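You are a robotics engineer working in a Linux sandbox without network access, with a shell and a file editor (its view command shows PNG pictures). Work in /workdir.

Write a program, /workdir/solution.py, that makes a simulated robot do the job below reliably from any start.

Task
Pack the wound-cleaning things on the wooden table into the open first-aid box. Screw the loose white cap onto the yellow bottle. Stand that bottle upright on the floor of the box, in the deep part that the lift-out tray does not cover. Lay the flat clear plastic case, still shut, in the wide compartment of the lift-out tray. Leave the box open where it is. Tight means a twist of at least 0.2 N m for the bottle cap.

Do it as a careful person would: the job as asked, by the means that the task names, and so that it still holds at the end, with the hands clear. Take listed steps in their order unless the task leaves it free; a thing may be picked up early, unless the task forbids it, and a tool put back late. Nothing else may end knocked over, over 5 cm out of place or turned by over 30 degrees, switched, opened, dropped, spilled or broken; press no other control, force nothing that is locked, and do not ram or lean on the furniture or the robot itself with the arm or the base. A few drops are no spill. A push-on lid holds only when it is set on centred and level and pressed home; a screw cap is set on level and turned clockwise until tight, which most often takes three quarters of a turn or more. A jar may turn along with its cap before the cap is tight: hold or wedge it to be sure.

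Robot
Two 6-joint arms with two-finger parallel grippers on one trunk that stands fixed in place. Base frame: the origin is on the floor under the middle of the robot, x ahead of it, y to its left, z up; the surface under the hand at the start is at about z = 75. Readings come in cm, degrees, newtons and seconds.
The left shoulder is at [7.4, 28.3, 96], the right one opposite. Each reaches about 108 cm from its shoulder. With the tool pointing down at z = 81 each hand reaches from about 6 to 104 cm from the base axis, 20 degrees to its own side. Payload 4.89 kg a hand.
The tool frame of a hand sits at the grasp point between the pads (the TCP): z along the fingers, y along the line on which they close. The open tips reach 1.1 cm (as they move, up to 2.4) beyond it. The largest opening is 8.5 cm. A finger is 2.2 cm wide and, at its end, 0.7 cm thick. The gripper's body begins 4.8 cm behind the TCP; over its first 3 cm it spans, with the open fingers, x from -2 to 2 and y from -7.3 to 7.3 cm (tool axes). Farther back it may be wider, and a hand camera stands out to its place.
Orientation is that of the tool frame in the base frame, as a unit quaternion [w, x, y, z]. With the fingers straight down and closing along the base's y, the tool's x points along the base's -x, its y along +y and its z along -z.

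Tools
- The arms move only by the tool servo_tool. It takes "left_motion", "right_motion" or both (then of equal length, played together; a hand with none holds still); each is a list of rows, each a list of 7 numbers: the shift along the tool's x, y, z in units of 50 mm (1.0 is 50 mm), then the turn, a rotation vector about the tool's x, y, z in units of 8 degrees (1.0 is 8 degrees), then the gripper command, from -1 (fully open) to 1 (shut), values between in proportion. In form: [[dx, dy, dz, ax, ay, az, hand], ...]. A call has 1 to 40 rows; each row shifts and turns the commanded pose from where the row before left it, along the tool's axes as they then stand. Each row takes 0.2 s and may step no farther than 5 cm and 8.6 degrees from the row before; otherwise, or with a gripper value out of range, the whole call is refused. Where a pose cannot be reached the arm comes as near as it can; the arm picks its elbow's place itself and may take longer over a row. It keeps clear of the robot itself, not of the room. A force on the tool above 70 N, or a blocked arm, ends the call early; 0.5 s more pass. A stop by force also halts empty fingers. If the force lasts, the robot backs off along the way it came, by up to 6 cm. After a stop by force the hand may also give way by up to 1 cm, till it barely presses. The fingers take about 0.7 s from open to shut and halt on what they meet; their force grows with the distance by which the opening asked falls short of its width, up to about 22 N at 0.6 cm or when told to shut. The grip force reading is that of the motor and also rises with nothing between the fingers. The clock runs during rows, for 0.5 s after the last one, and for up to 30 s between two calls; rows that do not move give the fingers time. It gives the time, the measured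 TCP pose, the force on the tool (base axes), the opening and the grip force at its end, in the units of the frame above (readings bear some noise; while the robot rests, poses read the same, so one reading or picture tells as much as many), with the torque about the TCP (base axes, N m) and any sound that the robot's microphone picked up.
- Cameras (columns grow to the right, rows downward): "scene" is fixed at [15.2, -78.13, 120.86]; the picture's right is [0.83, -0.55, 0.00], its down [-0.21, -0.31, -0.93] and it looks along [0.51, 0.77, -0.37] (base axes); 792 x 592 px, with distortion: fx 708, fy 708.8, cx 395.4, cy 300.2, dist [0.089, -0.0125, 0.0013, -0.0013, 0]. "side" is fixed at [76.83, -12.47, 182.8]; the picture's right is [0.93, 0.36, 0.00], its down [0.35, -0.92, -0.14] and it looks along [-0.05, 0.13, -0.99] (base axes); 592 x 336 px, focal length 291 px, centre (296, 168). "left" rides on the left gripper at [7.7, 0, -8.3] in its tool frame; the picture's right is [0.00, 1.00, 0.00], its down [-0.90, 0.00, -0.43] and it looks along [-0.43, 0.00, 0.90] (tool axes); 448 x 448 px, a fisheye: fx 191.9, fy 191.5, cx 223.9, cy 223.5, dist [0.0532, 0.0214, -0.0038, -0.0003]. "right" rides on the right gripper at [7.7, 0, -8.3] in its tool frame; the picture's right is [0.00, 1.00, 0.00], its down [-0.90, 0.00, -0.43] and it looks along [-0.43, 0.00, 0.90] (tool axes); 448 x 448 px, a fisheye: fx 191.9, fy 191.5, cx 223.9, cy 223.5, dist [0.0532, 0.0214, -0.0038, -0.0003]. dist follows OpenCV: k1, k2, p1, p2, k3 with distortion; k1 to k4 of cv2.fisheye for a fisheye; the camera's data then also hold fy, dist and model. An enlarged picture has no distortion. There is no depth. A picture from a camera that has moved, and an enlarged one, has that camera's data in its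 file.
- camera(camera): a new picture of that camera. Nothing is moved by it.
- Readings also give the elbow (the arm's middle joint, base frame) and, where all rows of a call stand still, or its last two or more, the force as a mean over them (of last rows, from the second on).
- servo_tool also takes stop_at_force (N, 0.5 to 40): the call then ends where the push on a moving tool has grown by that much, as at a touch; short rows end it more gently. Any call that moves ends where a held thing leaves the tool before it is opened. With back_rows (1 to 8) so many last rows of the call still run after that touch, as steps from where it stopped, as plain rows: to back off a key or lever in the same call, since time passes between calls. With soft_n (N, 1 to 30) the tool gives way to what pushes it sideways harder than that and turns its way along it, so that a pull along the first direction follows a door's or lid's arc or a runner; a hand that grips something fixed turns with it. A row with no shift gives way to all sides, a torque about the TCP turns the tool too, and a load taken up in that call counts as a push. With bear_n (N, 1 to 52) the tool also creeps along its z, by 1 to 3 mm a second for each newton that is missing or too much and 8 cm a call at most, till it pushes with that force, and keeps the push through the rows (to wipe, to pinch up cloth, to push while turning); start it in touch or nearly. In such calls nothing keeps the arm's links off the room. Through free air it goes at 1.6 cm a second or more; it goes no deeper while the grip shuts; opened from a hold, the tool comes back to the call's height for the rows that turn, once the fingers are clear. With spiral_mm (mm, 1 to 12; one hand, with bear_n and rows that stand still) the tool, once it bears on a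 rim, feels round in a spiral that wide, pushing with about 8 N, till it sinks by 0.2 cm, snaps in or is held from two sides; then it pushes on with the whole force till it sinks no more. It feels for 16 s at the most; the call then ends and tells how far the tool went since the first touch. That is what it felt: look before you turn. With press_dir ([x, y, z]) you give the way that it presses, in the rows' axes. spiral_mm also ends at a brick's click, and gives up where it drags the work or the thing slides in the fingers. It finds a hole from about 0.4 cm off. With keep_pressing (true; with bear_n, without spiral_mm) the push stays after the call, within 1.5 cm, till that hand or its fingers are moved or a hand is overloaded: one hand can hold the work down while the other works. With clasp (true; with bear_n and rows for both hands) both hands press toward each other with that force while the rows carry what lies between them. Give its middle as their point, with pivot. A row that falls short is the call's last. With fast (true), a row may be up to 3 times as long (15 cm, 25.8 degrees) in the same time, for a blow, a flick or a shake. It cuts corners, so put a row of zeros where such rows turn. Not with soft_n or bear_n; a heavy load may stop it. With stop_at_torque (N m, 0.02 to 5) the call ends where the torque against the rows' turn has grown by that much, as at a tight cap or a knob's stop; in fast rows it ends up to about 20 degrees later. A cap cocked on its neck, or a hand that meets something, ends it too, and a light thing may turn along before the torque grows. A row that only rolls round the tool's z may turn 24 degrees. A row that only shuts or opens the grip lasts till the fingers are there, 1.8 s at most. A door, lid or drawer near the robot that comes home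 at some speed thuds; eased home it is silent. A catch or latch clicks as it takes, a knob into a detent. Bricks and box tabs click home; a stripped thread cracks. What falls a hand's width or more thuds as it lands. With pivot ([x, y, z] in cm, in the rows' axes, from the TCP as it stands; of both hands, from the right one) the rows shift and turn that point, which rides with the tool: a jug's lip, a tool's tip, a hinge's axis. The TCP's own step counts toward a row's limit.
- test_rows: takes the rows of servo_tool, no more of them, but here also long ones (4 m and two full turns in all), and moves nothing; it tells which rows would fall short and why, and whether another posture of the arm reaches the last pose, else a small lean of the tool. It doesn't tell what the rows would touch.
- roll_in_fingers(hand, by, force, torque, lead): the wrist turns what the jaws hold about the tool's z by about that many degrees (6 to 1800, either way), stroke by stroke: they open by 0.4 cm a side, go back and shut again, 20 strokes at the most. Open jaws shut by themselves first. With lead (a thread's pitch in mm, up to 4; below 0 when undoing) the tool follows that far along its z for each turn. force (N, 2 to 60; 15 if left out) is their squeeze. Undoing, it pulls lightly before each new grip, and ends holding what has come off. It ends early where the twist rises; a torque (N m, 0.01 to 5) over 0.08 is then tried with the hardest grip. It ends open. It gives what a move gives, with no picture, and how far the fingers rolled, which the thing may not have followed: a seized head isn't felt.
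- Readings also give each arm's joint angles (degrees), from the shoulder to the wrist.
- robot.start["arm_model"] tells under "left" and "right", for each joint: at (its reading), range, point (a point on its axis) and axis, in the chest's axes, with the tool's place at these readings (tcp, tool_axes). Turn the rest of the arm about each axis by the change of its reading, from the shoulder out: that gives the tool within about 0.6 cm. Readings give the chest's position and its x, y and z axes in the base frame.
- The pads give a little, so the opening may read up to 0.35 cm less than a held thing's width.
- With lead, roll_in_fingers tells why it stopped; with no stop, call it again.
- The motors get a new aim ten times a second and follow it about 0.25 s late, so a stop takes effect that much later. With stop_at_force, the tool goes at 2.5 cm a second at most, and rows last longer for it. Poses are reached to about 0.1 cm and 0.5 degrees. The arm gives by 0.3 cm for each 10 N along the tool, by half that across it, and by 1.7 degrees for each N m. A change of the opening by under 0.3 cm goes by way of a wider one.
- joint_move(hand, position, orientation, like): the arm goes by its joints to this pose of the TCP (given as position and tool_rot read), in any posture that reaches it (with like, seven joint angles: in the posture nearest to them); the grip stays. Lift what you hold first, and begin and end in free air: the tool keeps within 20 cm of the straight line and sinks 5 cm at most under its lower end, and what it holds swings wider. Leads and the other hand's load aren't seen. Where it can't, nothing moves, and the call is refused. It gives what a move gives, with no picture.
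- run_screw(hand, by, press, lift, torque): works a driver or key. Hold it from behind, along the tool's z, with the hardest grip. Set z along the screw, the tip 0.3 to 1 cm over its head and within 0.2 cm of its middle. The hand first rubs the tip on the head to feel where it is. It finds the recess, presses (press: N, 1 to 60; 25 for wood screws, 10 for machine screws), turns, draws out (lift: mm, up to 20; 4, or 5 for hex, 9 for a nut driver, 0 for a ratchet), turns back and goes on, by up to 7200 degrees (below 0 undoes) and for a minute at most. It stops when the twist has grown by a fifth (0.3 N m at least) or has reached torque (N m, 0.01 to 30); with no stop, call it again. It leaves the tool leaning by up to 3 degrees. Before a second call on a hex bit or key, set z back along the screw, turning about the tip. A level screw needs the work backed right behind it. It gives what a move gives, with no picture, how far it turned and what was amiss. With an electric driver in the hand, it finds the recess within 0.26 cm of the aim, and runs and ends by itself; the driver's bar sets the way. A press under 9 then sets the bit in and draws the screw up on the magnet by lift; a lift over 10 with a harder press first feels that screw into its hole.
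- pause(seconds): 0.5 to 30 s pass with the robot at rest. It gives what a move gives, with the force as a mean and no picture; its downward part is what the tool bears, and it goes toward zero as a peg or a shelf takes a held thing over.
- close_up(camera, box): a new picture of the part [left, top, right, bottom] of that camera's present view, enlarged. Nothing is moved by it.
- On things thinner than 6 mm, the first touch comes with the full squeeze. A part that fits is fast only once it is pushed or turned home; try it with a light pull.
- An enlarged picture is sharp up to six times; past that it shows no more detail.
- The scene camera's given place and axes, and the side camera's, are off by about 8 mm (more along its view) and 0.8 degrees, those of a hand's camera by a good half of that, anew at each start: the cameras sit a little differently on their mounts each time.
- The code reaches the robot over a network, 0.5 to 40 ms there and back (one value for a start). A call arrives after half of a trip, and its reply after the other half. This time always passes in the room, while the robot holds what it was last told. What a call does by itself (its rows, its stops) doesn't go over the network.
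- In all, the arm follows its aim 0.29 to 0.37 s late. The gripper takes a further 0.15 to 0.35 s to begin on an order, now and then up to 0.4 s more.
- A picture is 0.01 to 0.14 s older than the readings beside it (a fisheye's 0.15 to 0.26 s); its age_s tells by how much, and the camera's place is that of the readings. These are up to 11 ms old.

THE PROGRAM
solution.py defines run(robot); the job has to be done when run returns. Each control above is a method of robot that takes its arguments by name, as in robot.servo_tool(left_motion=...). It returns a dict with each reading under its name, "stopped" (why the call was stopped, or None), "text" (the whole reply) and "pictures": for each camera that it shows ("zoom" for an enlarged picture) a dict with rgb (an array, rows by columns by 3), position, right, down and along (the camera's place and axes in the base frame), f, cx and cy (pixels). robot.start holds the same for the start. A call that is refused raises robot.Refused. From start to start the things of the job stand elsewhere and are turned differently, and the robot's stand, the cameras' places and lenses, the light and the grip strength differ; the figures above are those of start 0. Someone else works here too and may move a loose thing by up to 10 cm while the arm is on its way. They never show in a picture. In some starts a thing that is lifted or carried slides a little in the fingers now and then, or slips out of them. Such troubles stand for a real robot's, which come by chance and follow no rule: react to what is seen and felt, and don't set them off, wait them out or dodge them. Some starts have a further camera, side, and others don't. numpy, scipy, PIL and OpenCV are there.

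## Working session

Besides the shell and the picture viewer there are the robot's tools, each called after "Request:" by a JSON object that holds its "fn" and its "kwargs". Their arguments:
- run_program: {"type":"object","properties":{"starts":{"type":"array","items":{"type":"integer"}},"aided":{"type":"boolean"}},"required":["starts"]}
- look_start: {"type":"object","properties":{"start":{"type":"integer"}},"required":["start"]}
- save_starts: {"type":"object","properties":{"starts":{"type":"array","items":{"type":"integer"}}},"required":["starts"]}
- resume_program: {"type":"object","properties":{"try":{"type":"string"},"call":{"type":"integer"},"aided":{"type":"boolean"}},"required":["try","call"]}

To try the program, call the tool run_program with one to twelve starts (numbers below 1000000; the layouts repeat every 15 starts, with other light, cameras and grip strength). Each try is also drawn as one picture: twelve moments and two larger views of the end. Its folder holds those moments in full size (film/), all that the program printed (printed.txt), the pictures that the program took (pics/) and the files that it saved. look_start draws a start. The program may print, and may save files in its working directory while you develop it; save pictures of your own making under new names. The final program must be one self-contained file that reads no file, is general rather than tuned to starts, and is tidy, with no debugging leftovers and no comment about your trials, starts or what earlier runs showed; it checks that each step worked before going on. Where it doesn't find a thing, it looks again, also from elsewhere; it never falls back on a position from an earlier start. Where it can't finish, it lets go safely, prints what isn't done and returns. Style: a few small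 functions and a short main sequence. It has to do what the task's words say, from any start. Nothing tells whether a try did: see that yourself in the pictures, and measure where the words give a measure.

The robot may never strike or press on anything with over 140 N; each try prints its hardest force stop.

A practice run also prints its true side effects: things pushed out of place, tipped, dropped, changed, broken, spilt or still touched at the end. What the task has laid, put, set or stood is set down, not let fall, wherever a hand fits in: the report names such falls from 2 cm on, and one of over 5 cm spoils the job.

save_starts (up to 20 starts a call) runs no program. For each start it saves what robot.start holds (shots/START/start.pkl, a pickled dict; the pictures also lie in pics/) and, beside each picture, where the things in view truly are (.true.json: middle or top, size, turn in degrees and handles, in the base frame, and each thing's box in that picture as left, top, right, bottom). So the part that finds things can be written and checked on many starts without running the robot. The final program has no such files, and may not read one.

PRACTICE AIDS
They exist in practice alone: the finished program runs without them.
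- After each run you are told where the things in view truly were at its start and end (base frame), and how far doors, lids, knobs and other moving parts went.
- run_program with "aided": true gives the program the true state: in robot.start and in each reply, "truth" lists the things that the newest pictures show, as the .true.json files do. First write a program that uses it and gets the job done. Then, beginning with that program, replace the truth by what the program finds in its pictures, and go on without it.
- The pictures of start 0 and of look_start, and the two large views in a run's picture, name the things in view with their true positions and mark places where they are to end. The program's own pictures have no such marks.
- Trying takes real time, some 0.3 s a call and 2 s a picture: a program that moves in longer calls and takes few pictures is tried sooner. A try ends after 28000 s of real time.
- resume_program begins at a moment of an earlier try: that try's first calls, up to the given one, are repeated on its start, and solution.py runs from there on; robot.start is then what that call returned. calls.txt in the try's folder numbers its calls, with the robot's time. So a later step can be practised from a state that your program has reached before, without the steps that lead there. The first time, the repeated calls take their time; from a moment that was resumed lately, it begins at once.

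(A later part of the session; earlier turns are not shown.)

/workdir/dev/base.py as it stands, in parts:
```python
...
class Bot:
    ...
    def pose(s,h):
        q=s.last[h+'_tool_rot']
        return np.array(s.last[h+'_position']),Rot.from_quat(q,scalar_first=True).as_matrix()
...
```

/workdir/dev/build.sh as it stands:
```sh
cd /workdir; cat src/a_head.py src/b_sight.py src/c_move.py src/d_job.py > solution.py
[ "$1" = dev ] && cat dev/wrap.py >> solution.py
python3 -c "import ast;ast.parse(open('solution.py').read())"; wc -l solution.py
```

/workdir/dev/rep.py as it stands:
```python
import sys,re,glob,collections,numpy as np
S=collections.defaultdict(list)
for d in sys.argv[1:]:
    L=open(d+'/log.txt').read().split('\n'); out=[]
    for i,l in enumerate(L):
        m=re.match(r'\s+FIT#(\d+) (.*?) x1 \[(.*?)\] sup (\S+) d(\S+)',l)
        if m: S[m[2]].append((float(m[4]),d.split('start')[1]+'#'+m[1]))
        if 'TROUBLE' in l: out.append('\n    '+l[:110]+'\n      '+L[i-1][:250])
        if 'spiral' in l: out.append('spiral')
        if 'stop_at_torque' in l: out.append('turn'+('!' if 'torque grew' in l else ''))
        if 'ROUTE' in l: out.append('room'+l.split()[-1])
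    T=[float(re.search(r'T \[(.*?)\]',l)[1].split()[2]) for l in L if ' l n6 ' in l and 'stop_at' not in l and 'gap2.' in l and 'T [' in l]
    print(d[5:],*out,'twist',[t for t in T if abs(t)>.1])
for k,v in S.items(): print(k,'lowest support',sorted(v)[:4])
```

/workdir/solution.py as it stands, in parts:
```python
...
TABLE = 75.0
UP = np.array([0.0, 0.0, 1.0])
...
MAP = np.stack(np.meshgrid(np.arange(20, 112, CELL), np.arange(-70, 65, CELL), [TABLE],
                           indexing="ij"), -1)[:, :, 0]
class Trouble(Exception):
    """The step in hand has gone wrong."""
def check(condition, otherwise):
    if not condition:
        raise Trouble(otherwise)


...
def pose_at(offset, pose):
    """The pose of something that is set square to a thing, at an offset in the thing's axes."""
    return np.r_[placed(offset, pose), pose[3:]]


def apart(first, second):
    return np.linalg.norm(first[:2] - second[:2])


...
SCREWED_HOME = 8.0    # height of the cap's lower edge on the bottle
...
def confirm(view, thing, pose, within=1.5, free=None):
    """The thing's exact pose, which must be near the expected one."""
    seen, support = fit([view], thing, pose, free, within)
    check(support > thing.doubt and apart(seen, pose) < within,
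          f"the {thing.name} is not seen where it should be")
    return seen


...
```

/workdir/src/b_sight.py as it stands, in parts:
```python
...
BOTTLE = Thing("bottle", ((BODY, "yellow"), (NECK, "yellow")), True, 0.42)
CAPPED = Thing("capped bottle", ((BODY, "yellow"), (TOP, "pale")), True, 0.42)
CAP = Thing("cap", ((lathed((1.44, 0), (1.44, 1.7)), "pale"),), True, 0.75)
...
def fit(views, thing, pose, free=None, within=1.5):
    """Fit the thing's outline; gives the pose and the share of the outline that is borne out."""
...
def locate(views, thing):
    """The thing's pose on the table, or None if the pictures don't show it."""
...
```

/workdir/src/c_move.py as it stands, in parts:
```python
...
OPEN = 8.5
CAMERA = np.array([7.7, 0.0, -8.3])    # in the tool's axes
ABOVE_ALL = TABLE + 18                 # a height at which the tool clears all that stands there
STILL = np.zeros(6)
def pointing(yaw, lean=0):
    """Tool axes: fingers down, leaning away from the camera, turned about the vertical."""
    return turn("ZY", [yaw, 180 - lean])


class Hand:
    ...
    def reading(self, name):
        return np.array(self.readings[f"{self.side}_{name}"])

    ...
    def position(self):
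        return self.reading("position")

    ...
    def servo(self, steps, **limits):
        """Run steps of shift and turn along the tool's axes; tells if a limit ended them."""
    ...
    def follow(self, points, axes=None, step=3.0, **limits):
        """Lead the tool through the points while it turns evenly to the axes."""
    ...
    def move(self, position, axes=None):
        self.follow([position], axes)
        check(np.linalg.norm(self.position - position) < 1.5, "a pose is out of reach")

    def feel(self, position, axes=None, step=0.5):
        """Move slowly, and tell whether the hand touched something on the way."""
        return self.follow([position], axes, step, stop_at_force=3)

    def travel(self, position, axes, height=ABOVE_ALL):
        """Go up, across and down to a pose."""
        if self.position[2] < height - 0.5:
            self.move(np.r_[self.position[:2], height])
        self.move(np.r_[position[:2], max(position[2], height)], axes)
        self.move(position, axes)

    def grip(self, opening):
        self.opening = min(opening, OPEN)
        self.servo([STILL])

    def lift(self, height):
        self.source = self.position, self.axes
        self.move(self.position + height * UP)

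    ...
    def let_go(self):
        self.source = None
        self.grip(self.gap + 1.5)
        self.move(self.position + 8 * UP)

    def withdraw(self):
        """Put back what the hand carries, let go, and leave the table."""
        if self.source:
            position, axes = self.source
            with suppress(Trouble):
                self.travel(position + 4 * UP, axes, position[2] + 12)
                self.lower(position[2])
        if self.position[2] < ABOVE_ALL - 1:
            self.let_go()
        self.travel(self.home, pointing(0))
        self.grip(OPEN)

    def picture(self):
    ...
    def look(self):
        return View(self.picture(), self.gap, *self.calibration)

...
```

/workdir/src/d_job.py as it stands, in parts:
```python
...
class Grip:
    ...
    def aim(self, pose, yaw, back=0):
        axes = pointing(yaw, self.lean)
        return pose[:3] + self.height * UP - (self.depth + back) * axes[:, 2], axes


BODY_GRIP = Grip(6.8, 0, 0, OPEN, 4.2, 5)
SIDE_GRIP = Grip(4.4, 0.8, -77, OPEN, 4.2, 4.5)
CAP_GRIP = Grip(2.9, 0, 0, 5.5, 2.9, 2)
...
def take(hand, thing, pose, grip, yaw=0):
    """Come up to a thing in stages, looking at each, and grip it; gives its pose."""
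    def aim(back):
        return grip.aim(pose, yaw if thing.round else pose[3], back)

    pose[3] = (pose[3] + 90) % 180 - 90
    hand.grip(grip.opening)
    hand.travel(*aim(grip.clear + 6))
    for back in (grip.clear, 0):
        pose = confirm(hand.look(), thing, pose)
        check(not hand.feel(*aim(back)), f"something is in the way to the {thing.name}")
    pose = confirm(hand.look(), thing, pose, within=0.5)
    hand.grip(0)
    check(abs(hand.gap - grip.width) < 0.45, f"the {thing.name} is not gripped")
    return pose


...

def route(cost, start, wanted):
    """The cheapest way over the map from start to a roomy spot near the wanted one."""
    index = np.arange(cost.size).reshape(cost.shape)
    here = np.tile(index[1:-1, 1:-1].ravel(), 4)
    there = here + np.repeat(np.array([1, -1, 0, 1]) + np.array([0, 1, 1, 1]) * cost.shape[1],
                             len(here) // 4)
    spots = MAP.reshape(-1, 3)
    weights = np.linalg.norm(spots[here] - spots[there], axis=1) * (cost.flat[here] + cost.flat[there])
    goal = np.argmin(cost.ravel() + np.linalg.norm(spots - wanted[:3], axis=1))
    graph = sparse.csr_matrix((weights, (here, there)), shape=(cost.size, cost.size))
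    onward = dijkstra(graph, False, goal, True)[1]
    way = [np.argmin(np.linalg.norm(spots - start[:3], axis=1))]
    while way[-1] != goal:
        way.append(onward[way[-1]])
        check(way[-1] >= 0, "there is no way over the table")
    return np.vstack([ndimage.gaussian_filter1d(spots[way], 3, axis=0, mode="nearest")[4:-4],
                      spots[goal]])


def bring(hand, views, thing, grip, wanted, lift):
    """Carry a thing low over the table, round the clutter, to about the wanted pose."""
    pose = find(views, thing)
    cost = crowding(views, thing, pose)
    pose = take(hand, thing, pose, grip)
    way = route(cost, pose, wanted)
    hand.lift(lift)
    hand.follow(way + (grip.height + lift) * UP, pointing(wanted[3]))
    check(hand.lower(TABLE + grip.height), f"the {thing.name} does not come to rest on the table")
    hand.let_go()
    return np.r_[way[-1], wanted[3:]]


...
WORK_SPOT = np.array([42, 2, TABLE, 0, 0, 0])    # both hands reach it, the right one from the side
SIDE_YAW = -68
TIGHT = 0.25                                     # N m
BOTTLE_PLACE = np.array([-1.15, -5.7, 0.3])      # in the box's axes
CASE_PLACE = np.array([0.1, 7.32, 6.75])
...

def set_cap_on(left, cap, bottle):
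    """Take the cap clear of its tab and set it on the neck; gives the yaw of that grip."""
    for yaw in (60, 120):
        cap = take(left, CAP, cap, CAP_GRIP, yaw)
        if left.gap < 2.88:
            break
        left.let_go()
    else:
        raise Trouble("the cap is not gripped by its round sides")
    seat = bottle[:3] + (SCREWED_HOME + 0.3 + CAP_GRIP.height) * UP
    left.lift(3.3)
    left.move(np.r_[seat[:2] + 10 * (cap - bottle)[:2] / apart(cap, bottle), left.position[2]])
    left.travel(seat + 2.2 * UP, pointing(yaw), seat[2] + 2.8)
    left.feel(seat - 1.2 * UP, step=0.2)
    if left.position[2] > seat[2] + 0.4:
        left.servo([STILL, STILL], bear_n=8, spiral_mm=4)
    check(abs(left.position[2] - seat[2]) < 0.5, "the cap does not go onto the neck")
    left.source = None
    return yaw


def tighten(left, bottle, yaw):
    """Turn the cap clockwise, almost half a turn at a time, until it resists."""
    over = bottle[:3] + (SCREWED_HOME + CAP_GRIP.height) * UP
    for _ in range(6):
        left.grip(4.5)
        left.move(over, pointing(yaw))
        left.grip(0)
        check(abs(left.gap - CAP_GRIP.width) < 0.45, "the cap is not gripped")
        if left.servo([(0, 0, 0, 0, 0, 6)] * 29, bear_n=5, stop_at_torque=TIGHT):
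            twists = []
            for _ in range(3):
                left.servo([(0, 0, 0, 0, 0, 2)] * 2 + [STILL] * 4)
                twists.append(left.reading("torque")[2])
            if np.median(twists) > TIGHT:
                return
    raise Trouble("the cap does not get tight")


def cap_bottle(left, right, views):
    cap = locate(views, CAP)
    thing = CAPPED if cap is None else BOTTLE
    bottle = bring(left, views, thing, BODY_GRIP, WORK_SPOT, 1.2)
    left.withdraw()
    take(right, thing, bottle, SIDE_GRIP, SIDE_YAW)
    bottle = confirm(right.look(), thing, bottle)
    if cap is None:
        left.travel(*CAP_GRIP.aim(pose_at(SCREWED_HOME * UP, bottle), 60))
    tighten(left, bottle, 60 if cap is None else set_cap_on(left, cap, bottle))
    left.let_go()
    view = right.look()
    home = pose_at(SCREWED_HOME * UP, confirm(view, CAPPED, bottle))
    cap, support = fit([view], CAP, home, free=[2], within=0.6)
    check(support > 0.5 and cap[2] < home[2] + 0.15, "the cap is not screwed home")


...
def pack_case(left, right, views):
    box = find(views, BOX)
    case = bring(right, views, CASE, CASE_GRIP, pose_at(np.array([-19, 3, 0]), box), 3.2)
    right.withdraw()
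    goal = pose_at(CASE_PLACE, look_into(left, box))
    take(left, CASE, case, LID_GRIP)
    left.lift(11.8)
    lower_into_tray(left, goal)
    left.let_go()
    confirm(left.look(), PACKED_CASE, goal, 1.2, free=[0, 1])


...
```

Request:
{"fn": "run_program", "kwargs": {"starts": [16,17,18,19,20,21,22], "aided": true}}

```text
start 16: the program ran to its end; ended at 492 s after 281 calls; force stops 0; side effects: none; picture: runs/014_start16/film.png
truly, at the start (base frame, cm): antiseptic bottle middle [55.7, 20.2, 79.7], turned -43.0 degrees; first-aid box well top [90.6, 8.3, 75.3], turned -89.0 degrees; clear plastic case middle [88.5, -27.7, 76.1], turned -87.0 degrees; wide tray well top [90.3, 21.4, 81.8], turned -89.0 degrees; long wrapped bandage middle [61.6, -1.6, 76.2]; paper scrap middle [67.8, -13.3, 75.4]; iodine swab sachet middle [67.0, -23.1, 75.8]; bottle cap middle [62.0, 22.9, 75.9], turned -90.0 degrees; alcohol swab sachet middle [67.5, -22.5, 75.2]; alcohol swab sachet middle [64.6, -27.3, 75.2]; torn foil wrapper middle [71.2, -6.9, 75.3]; short wrapped bandage middle [77.1, -15.5, 76.3]; torn paper sleeve middle [74.1, -3.6, 75.4]; long gauze roll middle [76.9, 34.0, 76.3]; bottle cap middle [90.4, -12.9, 85.7], turned -140.0 degrees; short gauze roll middle [80.2, 29.2, 76.4]
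truly, at the end (base frame, cm): antiseptic bottle middle [89.4, 8.4, 80.0], turned -43.0 degrees; first-aid box well top [90.6, 8.3, 75.3], turned -89.0 degrees; clear plastic case middle [90.3, 21.0, 82.9], turned 2.0 degrees; wide tray well top [90.3, 21.3, 81.7], turned -89.0 degrees; alcohol swab sachet middle [64.6, -27.3, 75.2]; iodine swab sachet middle [67.0, -23.1, 75.8]; alcohol swab sachet middle [67.5, -22.5, 75.2]; long gauze roll middle [76.9, 34.0, 76.3]; paper scrap middle [67.8, -13.3, 75.4]; short gauze roll middle [80.2, 29.2, 76.4]; short wrapped bandage middle [77.1, -15.5, 76.3]; plaster tape roll middle [84.7, 35.0, 76.2], turned 132.0 degrees; plaster tape roll middle [85.4, 30.8, 76.2], turned 132.0 degrees
truly, parts that move: clear case lid turns from 0 (shut) to 95 (open) degrees: -0 at the start, -0 to -0 on the way, -0 at the end; red latch turns from 0 (shut) to 70 (open) degrees: 70.1 at the start, 70.1 to 70.1 on the way, 70.1 at the end; first-aid box lid turns from 0 (shut) to 90 (open) degrees: 96.8 at the start, 96.8 to 96.8 on the way, 96.8 at the end; red carry handle turns from 0 (shut) to 90 (open) degrees: 0.4 at the start, 0.4 to 0.5 on the way, 0.5 at the end
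The job is done.

start 17: the program ran to its end; ended at 477 s after 281 calls; force stops 0; side effects: none; picture: runs/014_start17/film.png
truly, at the start (base frame, cm): antiseptic bottle middle [66.5, 31.5, 79.7], turned -134.0 degrees; first-aid box well top [90.6, 8.3, 75.3], turned -89.0 degrees; clear plastic case middle [57.7, -15.5, 76.1], turned -83.0 degrees; wide tray well top [90.3, 21.4, 81.8], turned -89.0 degrees; clear case lid middle [57.8, -15.5, 77.8], turned to -0.0 degrees (shut 0.0, open 95.0); long wrapped bandage middle [61.6, -1.6, 76.2]; paper scrap middle [67.8, -13.3, 75.4]; torn foil wrapper middle [71.2, -6.9, 75.3]; torn paper sleeve middle [74.1, -3.6, 75.4]; iodine swab sachet middle [67.0, -23.1, 75.8]; alcohol swab sachet middle [67.5, -22.5, 75.2]; short wrapped bandage middle [77.1, -15.5, 76.3]; alcohol swab sachet middle [64.6, -27.3, 75.2]; bottle cap middle [90.4, -12.9, 85.7], turned -140.0 degrees; long gauze roll middle [76.9, 34.0, 76.3]; paper scrap middle [83.7, 0.4, 75.3]
truly, at the end (base frame, cm): antiseptic bottle middle [89.4, 8.2, 80.0], turned -132.0 degrees; first-aid box well top [90.6, 8.3, 75.3], turned -89.0 degrees; clear plastic case middle [90.3, 21.0, 82.9], turned 3.0 degrees; wide tray well top [90.3, 21.3, 81.7], turned -89.0 degrees; alcohol swab sachet middle [64.6, -27.3, 75.2]; iodine swab sachet middle [67.0, -23.1, 75.8]; alcohol swab sachet middle [67.5, -22.5, 75.2]; long gauze roll middle [76.9, 34.0, 76.3]; paper scrap middle [67.8, -13.3, 75.4]; short gauze roll middle [80.2, 29.2, 76.4]; short wrapped bandage middle [77.1, -15.5, 76.3]; plaster tape roll middle [84.7, 35.0, 76.2], turned 132.0 degrees; plaster tape roll middle [85.4, 30.8, 76.2], turned 132.0 degrees
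truly, parts that move: clear case lid turns from 0 (shut) to 95 (open) degrees: -0 at the start, -0 to -0 on the way, -0 at the end; red latch turns from 0 (shut) to 70 (open) degrees: 70.1 at the start, 70.1 to 70.1 on the way, 70.1 at the end; first-aid box lid turns from 0 (shut) to 90 (open) degrees: 96.8 at the start, 96.8 to 96.8 on the way, 96.8 at the end; red carry handle turns from 0 (shut) to 90 (open) degrees: 0.4 at the start, 0.4 to 0.5 on the way, 0.5 at the end
The job is done.

start 18: the program ran to its end; ended at 490 s after 281 calls; force stops 0; side effects: none; picture: runs/014_start18/film.png
truly, at the start (base frame, cm): antiseptic bottle middle [56.4, 28.1, 79.7], turned 130.0 degrees; first-aid box well top [90.6, 3.3, 75.3], turned -89.0 degrees; clear plastic case middle [54.4, -27.0, 76.1], turned 129.0 degrees; wide tray well top [90.3, 16.4, 81.8], turned -89.0 degrees; long wrapped bandage middle [61.6, -6.6, 76.2]; clear case lid middle [54.3, -27.0, 77.8], turned to -0.0 degrees (shut 0.0, open 95.0); bottle cap middle [62.0, 17.9, 75.9], turned -90.0 degrees; long gauze roll middle [76.9, 29.0, 76.3]; paper scrap middle [67.8, -18.3, 75.4]; torn foil wrapper middle [71.2, -11.9, 75.3]; iodine swab sachet middle [67.0, -28.1, 75.8]; alcohol swab sachet middle [67.5, -27.5, 75.2]; torn paper sleeve middle [74.1, -8.6, 75.4]; short gauze roll middle [80.2, 24.2, 76.4]; alcohol swab sachet middle [64.6, -32.3, 75.2]; short wrapped bandage middle [77.1, -20.5, 76.3]
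truly, at the end (base frame, cm): antiseptic bottle middle [88.9, 3.1, 80.0], turned 129.0 degrees; first-aid box well top [90.6, 3.3, 75.3], turned -89.0 degrees; clear plastic case middle [90.2, 16.4, 82.9], turned 179.0 degrees; wide tray well top [90.3, 16.3, 81.7], turned -89.0 degrees; alcohol swab sachet middle [64.6, -32.3, 75.2]; iodine swab sachet middle [67.0, -28.1, 75.8]; alcohol swab sachet middle [67.5, -27.5, 75.2]; paper scrap middle [67.8, -18.3, 75.4]; long gauze roll middle [76.9, 29.0, 76.3]; short wrapped bandage middle [77.1, -20.5, 76.3]; torn foil wrapper middle [71.2, -11.9, 75.3]; short gauze roll middle [80.2, 24.2, 76.4]; long wrapped bandage middle [61.6, -6.6, 76.2]; plaster tape roll middle [84.7, 30.0, 76.2], turned 132.0 degrees
truly, parts that move: clear case lid turns from 0 (shut) to 95 (open) degrees: -0 at the start, -0 to -0 on the way, -0 at the end; red latch turns from 0 (shut) to 70 (open) degrees: 70.1 at the start, 70.1 to 70.1 on the way, 70.1 at the end; first-aid box lid turns from 0 (shut) to 90 (open) degrees: 96.8 at the start, 96.8 to 96.8 on the way, 96.8 at the end; red carry handle turns from 0 (shut) to 90 (open) degrees: 0.4 at the start, 0.4 to 0.5 on the way, 0.5 at the end
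The job is done.

start 19: the program ran to its end; ended at 570 s after 330 calls; force stops 0; side effects: none; picture: runs/014_start19/film.png
truly, at the start (base frame, cm): antiseptic bottle middle [50.7, 28.8, 79.7], turned 147.0 degrees; first-aid box well top [85.6, 8.3, 75.3], turned -89.0 degrees; clear plastic case middle [76.3, -28.7, 76.1], turned 154.0 degrees; wide tray well top [85.3, 21.4, 81.8], turned -89.0 degrees; long wrapped bandage middle [56.6, -1.6, 76.2]; paper scrap middle [62.8, -13.3, 75.4]; iodine swab sachet middle [62.0, -23.1, 75.8]; torn foil wrapper middle [66.2, -6.9, 75.3]; bottle cap middle [57.0, 22.9, 75.9], turned -90.0 degrees; alcohol swab sachet middle [62.5, -22.5, 75.2]; short wrapped bandage middle [72.1, -15.5, 76.3]; alcohol swab sachet middle [59.6, -27.3, 75.2]; torn paper sleeve middle [69.1, -3.6, 75.4]; bottle cap middle [85.4, -12.9, 85.7], turned -140.0 degrees; long gauze roll middle [71.9, 34.0, 76.3]; clear case lid middle [76.3, -28.8, 77.8], turned to -0.0 degrees (shut 0.0, open 95.0)
truly, at the end (base frame, cm): antiseptic bottle middle [84.3, 8.1, 80.0], turned 147.0 degrees; first-aid box well top [85.6, 8.3, 75.3], turned -89.0 degrees; clear plastic case middle [85.6, 20.9, 82.9], turned -178.0 degrees; wide tray well top [85.3, 21.3, 81.7], turned -89.0 degrees; alcohol swab sachet middle [59.6, -27.3, 75.2]; iodine swab sachet middle [62.0, -23.1, 75.8]; alcohol swab sachet middle [62.5, -22.5, 75.2]; long gauze roll middle [71.9, 34.0, 76.3]; short gauze roll middle [75.2, 29.2, 76.4]; plaster tape roll middle [79.7, 35.0, 76.2], turned 132.0 degrees; paper scrap middle [62.8, -13.3, 75.4]; short wrapped bandage middle [72.1, -15.5, 76.3]; plaster tape roll middle [80.4, 30.8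, 76.2], turned 132.0 degrees; cough syrup carton middle [87.1, -42.0, 77.1], turned -90.0 degrees; clear case lid middle [85.6, 20.9, 84.5], turned to -0.0 degrees (shut 0.0, open 95.0); bottle cap middle [85.4, -12.9, 85.7], turned -140.0 degrees
truly, parts that move: clear case lid turns from 0 (shut) to 95 (open) degrees: -0 at the start, -0 to -0 on the way, -0 at the end; red latch turns from 0 (shut) to 70 (open) degrees: 70.1 at the start, 70.1 to 70.1 on the way, 70.1 at the end; first-aid box lid turns from 0 (shut) to 90 (open) degrees: 96.8 at the start, 96.8 to 96.8 on the way, 96.8 at the end; red carry handle turns from 0 (shut) to 90 (open) degrees: 0.4 at the start, 0.4 to 0.5 on the way, 0.5 at the end; carton flap turns from 0 (shut) to 88 (open) degrees: -0 at the start, -0 to -0 on the way, -0 at the end
Beginning the step again: the case is not seen where it should be.
The job is done.

start 20: the program ran to its end; ended at 585 s after 330 calls; force stops 0; side effects: none; picture: runs/014_start20/film.png
truly, at the start (base frame, cm): antiseptic bottle middle [68.5, 5.4, 79.7], turned -172.0 degrees; first-aid box well top [90.6, 8.3, 75.3], turned -89.0 degrees; clear plastic case middle [81.5, -28.3, 76.1], turned 29.0 degrees; wide tray well top [90.3, 21.4, 81.8], turned -89.0 degrees; iodine swab sachet middle [67.0, -23.1, 75.8]; alcohol swab sachet middle [64.6, -27.3, 75.2]; alcohol swab sachet middle [67.5, -22.5, 75.2]; paper scrap middle [67.8, -13.3, 75.4]; long wrapped bandage middle [61.6, -1.6, 76.2]; torn foil wrapper middle [71.2, -6.9, 75.3]; bottle cap middle [62.0, 22.9, 75.9], turned -90.0 degrees; short wrapped bandage middle [77.1, -15.5, 76.3]; torn paper sleeve middle [74.1, -3.6, 75.4]; clear case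 lid middle [81.5, -28.3, 77.8], turned to -0.0 degrees (shut 0.0, open 95.0); long gauze roll middle [76.9, 34.0, 76.3]; bottle cap middle [90.4, -12.9, 85.7], turned -140.0 degrees
truly, at the end (base frame, cm): antiseptic bottle middle [89.4, 8.0, 80.0], turned -171.0 degrees; first-aid box well top [90.6, 8.3, 75.3], turned -89.0 degrees; clear plastic case middle [90.3, 21.3, 82.9], turned 1.0 degrees; wide tray well top [90.3, 21.3, 81.7], turned -89.0 degrees; alcohol swab sachet middle [64.6, -27.3, 75.2]; iodine swab sachet middle [67.0, -23.1, 75.8]; alcohol swab sachet middle [67.5, -22.5, 75.2]; long gauze roll middle [76.9, 34.0, 76.3]; paper scrap middle [67.8, -13.3, 75.4]; short gauze roll middle [80.2, 29.2, 76.4]; short wrapped bandage middle [77.1, -15.5, 76.3]; plaster tape roll middle [84.7, 35.0, 76.2], turned 132.0 degrees; plaster tape roll middle [85.4, 30.8, 76.2], turned 132.0 degrees
truly, parts that move: clear case lid turns from 0 (shut) to 95 (open) degrees: -0 at the start, -0 to -0 on the way, -0 at the end; red latch turns from 0 (shut) to 70 (open) degrees: 70.1 at the start, 70.1 to 70.1 on the way, 70.1 at the end; first-aid box lid turns from 0 (shut) to 90 (open) degrees: 96.8 at the start, 96.8 to 96.8 on the way, 96.8 at the end; red carry handle turns from 0 (shut) to 90 (open) degrees: 0.4 at the start, 0.4 to 0.5 on the way, 0.5 at the end; carton flap turns from 0 (shut) to 88 (open) degrees: -0 at the start, -0 to -0 on the way, -0 at the end
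Beginning the step again: the case is not seen where it should be.
The job is done.

start 21: the program ran to its end; ended at 440 s after 254 calls; force stops 0; side effects: none; picture: runs/014_start21/film.png
truly, at the start (base frame, cm): antiseptic bottle middle [80.7, 21.1, 79.7], turned -77.0 degrees; first-aid box well top [95.6, 8.3, 75.3], turned -89.0 degrees; clear plastic case middle [61.0, -41.6, 76.1], turned 102.0 degrees; wide tray well top [95.3, 21.4, 81.8], turned -89.0 degrees; bottle cap middle [67.0, 22.9, 75.9], turned -90.0 degrees; long gauze roll middle [81.9, 34.0, 76.3]; long wrapped bandage middle [66.6, -1.6, 76.2]; short gauze roll middle [85.2, 29.2, 76.4]; paper scrap middle [72.8, -13.3, 75.4]; plaster tape roll middle [89.7, 35.0, 76.2], turned 132.0 degrees; iodine swab sachet middle [72.0, -23.1, 75.8]; alcohol swab sachet middle [72.5, -22.5, 75.2]; plaster tape roll middle [90.4, 30.8, 76.2], turned 132.0 degrees; torn foil wrapper middle [76.2, -6.9, 75.3]; alcohol swab sachet middle [69.6, -27.3, 75.2]; torn paper sleeve middle [79.1, -3.6, 75.4]
truly, at the end (base frame, cm): antiseptic bottle middle [94.4, 8.1, 80.0], turned -75.0 degrees; first-aid box well top [95.6, 8.3, 75.3], turned -89.0 degrees; clear plastic case middle [76.7, 15.9, 76.1], turned -179.0 degrees; wide tray well top [95.3, 21.3, 81.8], turned -89.0 degrees; clear case lid middle [76.7, 15.8, 77.8], turned to -0.0 degrees (shut 0.0, open 95.0); bottle cap middle [94.4, 8.0, 84.2], turned -86.0 degrees; lift-out tray middle [95.4, 19.3, 83.1], turned -89.0 degrees; short gauze roll middle [85.2, 29.2, 76.4]; first-aid box middle [95.7, 13.9, 80.2], turned -89.0 degrees; long gauze roll middle [81.9, 34.0, 76.3]; long wrapped bandage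 middle [66.6, -1.6, 76.2]; torn paper sleeve middle [79.1, -3.6, 75.4]; paper scrap middle [88.7, 0.4, 75.3]; plaster tape roll middle [90.4, 30.8, 76.2], turned 132.0 degrees; torn foil wrapper middle [76.2, -6.9, 75.3]; plaster tape roll middle [89.7, 35.0, 76.2], turned 132.0 degrees
truly, parts that move: clear case lid turns from 0 (shut) to 95 (open) degrees: -0 at the start, -0 to -0 on the way, -0 at the end; first-aid box lid turns from 0 (shut) to 90 (open) degrees: 96.8 at the start, 96.8 to 96.8 on the way, 96.8 at the end; red carry handle turns from 0 (shut) to 90 (open) degrees: 0.4 at the start, 0.4 to 0.5 on the way, 0.5 at the end; red latch turns from 0 (shut) to 70 (open) degrees: 70.1 at the start, 70.1 to 70.1 on the way, 70.1 at the end; carton flap turns from 0 (shut) to 88 (open) degrees: -0 at the start, -0 to -0 on the way, -0 at the end
Beginning the step again: a pose is out of reach.
Stopped (a pose is out of reach). Not done: laying the case in the tray.

start 22: the program ran to its end; ended at 680 s after 385 calls; force stops 0; side effects: none; picture: runs/014_start22/film.png
truly, at the start (base frame, cm): antiseptic bottle middle [52.8, 11.5, 79.7], turned -113.0 degrees; first-aid box well top [85.6, 8.3, 75.3], turned -89.0 degrees; clear plastic case middle [57.6, -41.6, 76.1], turned 57.0 degrees; wide tray well top [85.3, 21.4, 81.8], turned -89.0 degrees; paper scrap middle [62.8, -13.3, 75.4]; long wrapped bandage middle [56.6, -1.6, 76.2]; iodine swab sachet middle [62.0, -23.1, 75.8]; torn foil wrapper middle [66.2, -6.9, 75.3]; alcohol swab sachet middle [62.5, -22.5, 75.2]; bottle cap middle [57.0, 22.9, 75.9], turned -90.0 degrees; alcohol swab sachet middle [59.6, -27.3, 75.2]; short wrapped bandage middle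 [72.1, -15.5, 76.3]; torn paper sleeve middle [69.1, -3.6, 75.4]; bottle cap middle [85.4, -12.9, 85.7], turned -140.0 degrees; long gauze roll middle [71.9, 34.0, 76.3]; short gauze roll middle [75.2, 29.2, 76.4]
truly, at the end (base frame, cm): antiseptic bottle middle [84.2, 8.4, 80.0], turned -123.0 degrees; first-aid box well top [85.6, 8.3, 75.3], turned -89.0 degrees; clear plastic case middle [85.1, 21.4, 82.9], turned 1.0 degrees; wide tray well top [85.3, 21.3, 81.7], turned -89.0 degrees; alcohol swab sachet middle [59.6, -27.3, 75.2]; iodine swab sachet middle [62.0, -23.1, 75.8]; alcohol swab sachet middle [62.5, -22.5, 75.2]; long gauze roll middle [71.9, 34.0, 76.3]; short gauze roll middle [75.2, 29.2, 76.4]; plaster tape roll middle [79.7, 35.0, 76.2], turned 132.0 degrees; paper scrap middle [62.8, -13.3, 75.4]; short wrapped bandage middle [72.1, -15.5, 76.3]; plaster tape roll middle [80.4, 30.8, 76.2], turned 132.0 degrees; cough syrup carton middle [87.1, -42.0, 77.1], turned -90.0 degrees; clear case lid middle [85.1, 21.4, 84.5], turned to -0.0 degrees (shut 0.0, open 95.0); bottle cap middle [85.4, -12.9, 85.7], turned -140.0 degrees
truly, parts that move: clear case lid turns from 0 (shut) to 95 (open) degrees: -0 at the start, -0 to -0 on the way, -0 at the end; red latch turns from 0 (shut) to 70 (open) degrees: 70.1 at the start, 70.1 to 70.1 on the way, 70.1 at the end; first-aid box lid turns from 0 (shut) to 90 (open) degrees: 96.8 at the start, 96.8 to 96.8 on the way, 96.8 at the end; red carry handle turns from 0 (shut) to 90 (open) degrees: 0.4 at the start, 0.4 to 0.5 on the way, 0.5 at the end
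Beginning the step again: the case is not seen where it should be.
Beginning the step again: the thing has slipped from the fingers.
The job is done.
```

```bash
cd /workdir; python3 dev/rep.py runs/014_start*; tail -12 runs/014_start21/log.txt | cut -c1-230; tail -8 runs/014_start21/calls.txt | cut -c1-300
```

```text
014_start16 room8.0 spiral turn turn! room7.9 room7.8 twist [0.32, 0.37, 0.39]
014_start17 room6.5 spiral turn turn! room7.9 room7.8 twist [0.31, 0.35, 0.38]
014_start18 room8.0 spiral turn turn! room7.9 room7.9 twist [0.35, 0.36, 0.35]
014_start19 room8.0 spiral turn turn! room7.9 
    TROUBLE the case is not seen where it should be
         FIT#51 case x1 [ 76.3  -28.75  75.   -25.53   0.     0.  ] sup 0.00 d0.00 case[84.7, -28.8] z75.0 y155 t0 room7.8 twist [0.31, 0.36, 0.39]
014_start20 room6.0 spiral turn turn! room7.9 
    TROUBLE the case is not seen where it should be
         FIT#51 case x1 [ 81.54 -28.21  75.    29.46   0.     0.  ] sup 0.00 d0.00 case[89.9, -31.5] z75.0 y29 t0 room7.8 twist [0.29, 0.31, 0.39]
014_start21 room7.8 turn turn turn! room7.9 room7.9 
    TROUBLE a pose is out of reach
       435.2 r n5 [76.41 15.78 89.14] yaw1 gap8.53 F [ 0.8  0.3 -0.2] T [ 0.   -0.01  0.02] j6 30   
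    TROUBLE a pose is out of reach
       440.1 r n5 [76.18 15.61 90.82] yaw1 gap8.53 F [-0.2  0.4  1.1] T [0.02 0.01 0.01] j6 30   twist [0.37, 0.42, 0.42]
014_start22 room8.0 spiral turn turn! room7.9 
    TROUBLE the case is not seen where it should be
         FIT#51 case x1 [ 57.46 -41.44  75.    57.49   0.     0.  ] sup 0.00 d0.00 case[48.5, -44.4] z75.0 y57 t0 room7.9 
    TROUBLE the thing has slipped from the fingers
       516.4 r n27 [49.55  5.93 80.91] yaw18 gap0.0 F [-0.9 -1.2  1. ] T [ 0.12 -0.09  0.01] j6 18  stopped in row 20 (right hand): the held thing left the tool; the commanded bottle[84.2, 8.4] z75.3 y-123 t0 cap[84.2, 8.3] z83.3 y-90 t0 case[43.9, -4.3] z room7.9 twist [0.22, 0.3, 0.35]
bottle lowest support [(0.55, '16#17'), (0.67, '21#13'), (0.72, '22#17'), (0.74, '21#12')]
cap lowest support [(0.68, '21#21'), (0.88, '19#21'), (0.88, '20#21'), (0.89, '18#21')]
capped bottle lowest support [(0.51, '17#38'), (0.52, '21#38'), (0.53, '17#36'), (0.55, '17#37')]
box lowest support [(0.27, '18#53'), (0.28, '16#35'), (0.28, '16#53'), (0.28, '18#35')]
bottle in the box lowest support [(0.53, '22#39'), (0.54, '17#39'), (0.55, '19#39'), (0.55, '20#39')]
case lowest support [(0.0, '19#51'), (0.0, '20#51'), (0.0, '22#51'), (0.8, '17#54')]
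case in the hand lowest support [(0.62, '20#69'), (0.71, '17#57'), (0.74, '19#69'), (0.76, '16#57')]
case in the tray lowest support [(0.56, '22#83'), (0.57, '20#70'), (0.7, '16#58'), (0.72, '17#58')]
 430.1 r n14 [76.43 15.91 77.57] yaw1 gap6.54 F [-0.3  0.1  0.9] T [-0.02  0.07  0.02] j6 30 {'stop_at_force': 3} stopped in row 9 (right hand): the force on the tool changed by as much as  bottle[94.4, 8.1] z75.3 y-75 t0 cap[94.4
 431.4 r n1 [76.48 15.99 77.54] yaw1 gap8.03 F [ 0.6 -0.2  0.5] T [0.01 0.   0.07] j6 30  
 433.0 r n5 [76.47 15.93 85.62] yaw1 gap8.03 F [ 0.   1.3 -0.5] T [ 0.    0.   -0.02] j6 30  
 434.2 r n1 [76.47 15.93 85.62] yaw1 gap8.53 F [-1.1  0.1  0.4] T [-0.01 -0.01 -0.01] j6 30  
 435.2 r n5 [76.41 15.78 89.14] yaw1 gap8.53 F [ 0.8  0.3 -0.2] T [ 0.   -0.01  0.02] j6 30  
TROUBLE a pose is out of reach
 436.4 l n3 [ 51.96  42.02 103.96] yaw0 gap8.49 F [0.2 0.8 0.1] T [-0.05  0.    0.01] j6 -17  
 437.7 l n3 [ 51.97  42.01 103.96] yaw0 gap8.49 F [ 0.9  0.1 -0.6] T [ 0.03  0.   -0.02] j6 -17  
 438.5 l n1 [ 51.97  42.01 103.96] yaw0 gap8.49 F [ 0.2 -0.2 -0.1] T [-0.01 -0.02  0.  ] j6 -17  
 439.3 r n1 [76.41 15.78 89.13] yaw1 gap8.53 F [ 0.3  1.  -0.4] T [-0.01 -0.01  0.  ] j6 30  
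 440.1 r n5 [76.18 15.61 90.82] yaw1 gap8.53 F [-0.2  0.4  1.1] T [0.02 0.01 0.01] j6 30  
TROUBLE a pose is out of reach
247 433.0 s servo_tool
248 434.2 s servo_tool
249 435.2 s servo_tool
250 436.4 s servo_tool
251 437.7 s servo_tool
252 438.5 s servo_tool
253 439.3 s servo_tool
254 440.1 s servo_tool
```

```bash
cd /workdir && python3 - <<'E'
s=open('src/c_move.py').read()
s=s.replace("ABOVE_ALL = TABLE + 18 ","ABOVE_ALL = TABLE + 16 ")
a=s.index('        if self.position[2] < height - 0.5:'); b=s.index('    def grip(')
s=s[:a]+'''        if self.position[2] < height - 0.5:
            self.follow([np.r_[self.position[:2], height]])
            check(self.position[2] > height - 4, "the hand cannot rise")
        self.follow([np.r_[position[:2], max(position[2], height)]], axes)
        self.move(position, axes)

'''+s[b:]
s=s.replace("        self.move(self.position + 8 * UP)\n","        self.follow([self.position + 8 * UP])\n")
s=s.replace('''        if self.position[2] < ABOVE_ALL - 1:
            self.let_go()
        self.travel(self.home, pointing(0))
        self.grip(OPEN)
''','''        if self.opening == 0:
            self.let_go()
        if np.linalg.norm(self.position - self.home) > 1:
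            self.travel(self.home, pointing(0))
            self.grip(OPEN)
''')
open('src/c_move.py','w').write(s)
s=open('src/d_job.py').read()
s=s.replace('''    pose = confirm(hand.look(), thing, pose, within=0.5)
''','''    pose = confirm(hand.look(), thing, pose, within=0.5)
    check(apart(hand.position, aim(0)[0]) < 0.8, f"the {thing.name} is out of reach")
''')
a=s.index('def tighten'); b=s.index('def cap_bottle')
s=s[:a]+'''def twist(left):
    """The torque that the cap bears when it is turned on by a few degrees at a time."""
    for _ in range(4):
        left.servo([(0, 0, 0, 0, 0, 2)] * 2 + [STILL] * 4)
        if left.reading("torque")[2] > TIGHT + 0.07:
            break
    return left.reading("torque")[2]


def tighten(left, bottle, yaw):
    """Turn the cap clockwise, almost half a turn at a time, until it is tight."""
    for _ in range(6):
        left.grip(4.5)
        left.move(*CAP_GRIP.aim(pose_at(SCREWED_HOME * UP, bottle), yaw))
        left.grip(0)
        check(abs(left.gap - CAP_GRIP.width) < 0.45, "the cap is not gripped")
        resists = left.servo([(0, 0, 0, 0, 0, 6)] * 28, bear_n=5, stop_at_torque=TIGHT)
        if resists and twist(left) > TIGHT:
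            return
        left.grip(4.5)
        left.move(left.position, pointing(yaw - 90))
    raise Trouble("the cap does not get tight")


'''+s[b:]
s=s.replace("np.array([-19, 3, 0])","np.array([-21, -1, 0])")
s=s.replace('''    pose = take(hand, thing, pose, grip)
    way = route(cost, pose, wanted)
''','''    goal = MAP.reshape(-1, 3)[np.argmin(cost + np.linalg.norm(MAP - wanted[:3], axis=-1))]
    if apart(pose, goal) < 2 and (thing.round or abs((pose[3] - wanted[3] + 90) % 180 - 90) < 15):
        return pose
    way = route(cost, take(hand, thing, pose, grip), goal)
''').replace("    return np.r_[way[-1], wanted[3:]]","    return np.r_[goal, wanted[3:]]")
a=s.index('def route'); b=s.index('def bring')
s=s[:a]+'''def route(cost, start, goal):
    """The cheapest way over the map."""
    spots, width = MAP.reshape(-1, 3), MAP.shape[1]
    inner = np.arange(cost.size).reshape(cost.shape)[1:-1, 1:-1].ravel()
    here = np.tile(inner, 4)
    there = here + np.repeat([1, width - 1, width, width + 1], len(inner))
    lengths = np.linalg.norm(spots[here] - spots[there], axis=1)
    graph = sparse.csr_matrix((lengths * (cost.flat[here] + cost.flat[there]), (here, there)),
                              shape=(cost.size, cost.size))
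    first, last = [np.argmin(np.linalg.norm(spots - end[:3], axis=1)) for end in (start, goal)]
    onward, way = dijkstra(graph, False, last, True)[1], [first]
    while way[-1] != last:
        way.append(onward[way[-1]])
        check(way[-1] >= 0, "there is no way over the table")
    return np.vstack([ndimage.gaussian_filter1d(spots[way], 3, axis=0, mode="nearest")[4:-4], goal])


'''+s[b:]
s=s.replace('"""Carry a thing low over the table, round the clutter, to about the wanted pose."""','"""Carry a thing low over the table, round the clutter, to a roomy spot near the wanted pose."""')
open('src/d_job.py','w').write(s)
E
sh dev/build.sh dev; sed -n '/^def tighten/,/^def look_into/p' solution.py
```

```text
730 solution.py
def tighten(left, bottle, yaw):
    """Turn the cap clockwise, almost half a turn at a time, until it is tight."""
    for _ in range(6):
        left.grip(4.5)
        left.move(*CAP_GRIP.aim(pose_at(SCREWED_HOME * UP, bottle), yaw))
        left.grip(0)
        check(abs(left.gap - CAP_GRIP.width) < 0.45, "the cap is not gripped")
        resists = left.servo([(0, 0, 0, 0, 0, 6)] * 28, bear_n=5, stop_at_torque=TIGHT)
        if resists and twist(left) > TIGHT:
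            return
        left.grip(4.5)
        left.move(left.position, pointing(yaw - 90))
    raise Trouble("the cap does not get tight")


def cap_bottle(left, right, views):
    cap = locate(views, CAP)
    thing = CAPPED if cap is None else BOTTLE
    bottle = bring(left, views, thing, BODY_GRIP, WORK_SPOT, 1.2)
    left.withdraw()
    take(right, thing, bottle, SIDE_GRIP, SIDE_YAW)
    bottle = confirm(right.look(), thing, bottle)
    if cap is None:
        left.travel(*CAP_GRIP.aim(pose_at(SCREWED_HOME * UP, bottle), 60))
    tighten(left, bottle, 60 if cap is None else set_cap_on(left, cap, bottle))
    left.let_go()
    view = right.look()
    home = pose_at(SCREWED_HOME * UP, confirm(view, CAPPED, bottle))
    cap, support = fit([view], CAP, home, free=[2], within=0.6)
    check(support > 0.5 and cap[2] < home[2] + 0.15, "the cap is not screwed home")


def look_into(left, box):
```

```bash
cd /workdir && python3 - <<'E'
s=open('src/d_job.py').read()
a=s.index('def set_cap_on'); b=s.index('def twist')
s=s[:a]+'''def take_cap(left, cap):
    """Grip the cap by its round sides, clear of its tab; gives the yaw of that grip."""
    for yaw in CAP_YAWS:
        cap = take(left, CAP, cap, CAP_GRIP, yaw)
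        if left.gap < CAP_GRIP.width:
            return yaw
        left.let_go()
    raise Trouble("the cap is not gripped by its round sides")


def set_cap_on(left, seat, yaw):
    """Carry the cap to the bottle and set it level on the neck, feeling for the fit if need be."""
    position, axes = CAP_GRIP.aim(seat, yaw, 0.3)
    left.lift(3.3)
    share = min(10 / apart(left.position, position), 1)
    left.move(left.position + (1 - share) * (position - left.position) * (1, 1, 0))
    left.travel(position + 2.2 * UP, axes, position[2] + 2.8)
    left.feel(position - 1.2 * UP, step=0.2)
    if left.position[2] > position[2] + 0.4:
        left.servo([STILL, STILL], bear_n=8, spiral_mm=4)
    check(abs(left.position[2] - position[2]) < 0.5, "the cap does not go onto the neck")
    left.source = None
    left.grip(4.5)


'''+s[b:]
a=s.index('def tighten'); b=s.index('def look_into')
s=s[:a]+'''def tighten(left, seat, yaw):
    """Turn the cap clockwise, half a turn at a time, until it is tight."""
    for _ in range(6):
        left.move(*CAP_GRIP.aim(seat, yaw))
        left.grip(0)
        check(abs(left.gap - CAP_GRIP.width) < 0.45, "the cap is not gripped")
        resists = left.servo([(0, 0, 0, 0, 0, 6)] * 30, bear_n=5, stop_at_torque=TIGHT)
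        if resists and twist(left) > TIGHT:
            return left.let_go()
        left.grip(4.5)
        left.move(left.position, pointing(yaw - 90))
    raise Trouble("the cap does not get tight")


def cap_bottle(left, right, views):
    """The right hand holds the bottle on the table while the left one screws the cap on."""
    cap = locate(views, CAP)
    thing = CAPPED if cap is None else BOTTLE
    bottle = bring(left, views, thing, BODY_GRIP, WORK_SPOT, 1.2)
    left.withdraw()
    take(right, thing, bottle, SIDE_GRIP, SIDE_YAW)
    seat = pose_at(SCREWED_HOME * UP, confirm(right.look(), thing, bottle))
    if thing is CAPPED:
        yaw = CAP_YAWS[0]
        left.grip(4.5)
        left.travel(*CAP_GRIP.aim(seat, yaw))
    else:
        yaw = take_cap(left, cap)
        set_cap_on(left, seat, yaw)
    tighten(left, seat, yaw)
    view = right.look()
    seat = pose_at(SCREWED_HOME * UP, confirm(view, CAPPED, bottle))
    cap, support = fit([view], CAP, seat, free=[2], within=0.6)
    check(support > 0.5 and cap[2] < seat[2] + 0.15, "the cap is not screwed home")


'''+s[b:]
s=s.replace("SIDE_YAW = -68\n","SIDE_YAW = -68\nCAP_YAWS = (60, 120, 10)                         # from these the wrist can roll half a turn\n")
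open('src/d_job.py','w').write(s)
s=open('dev/rep.py').read()
s=s.replace("        if 'spiral' in l","        if 'stop_at_force' in l and 'gap6.' in l and ' l n' in l and 'stopped' in l: out.append('TRAYTOUCH '+l[:45])\n        if 'TEXT' in l and 'first touch' not in l: out.append(l.strip()[:150])\n        if 'spiral' in l")
open('dev/rep.py','w').write(s)
E
sh dev/build.sh dev
```

```text
739 solution.py
```

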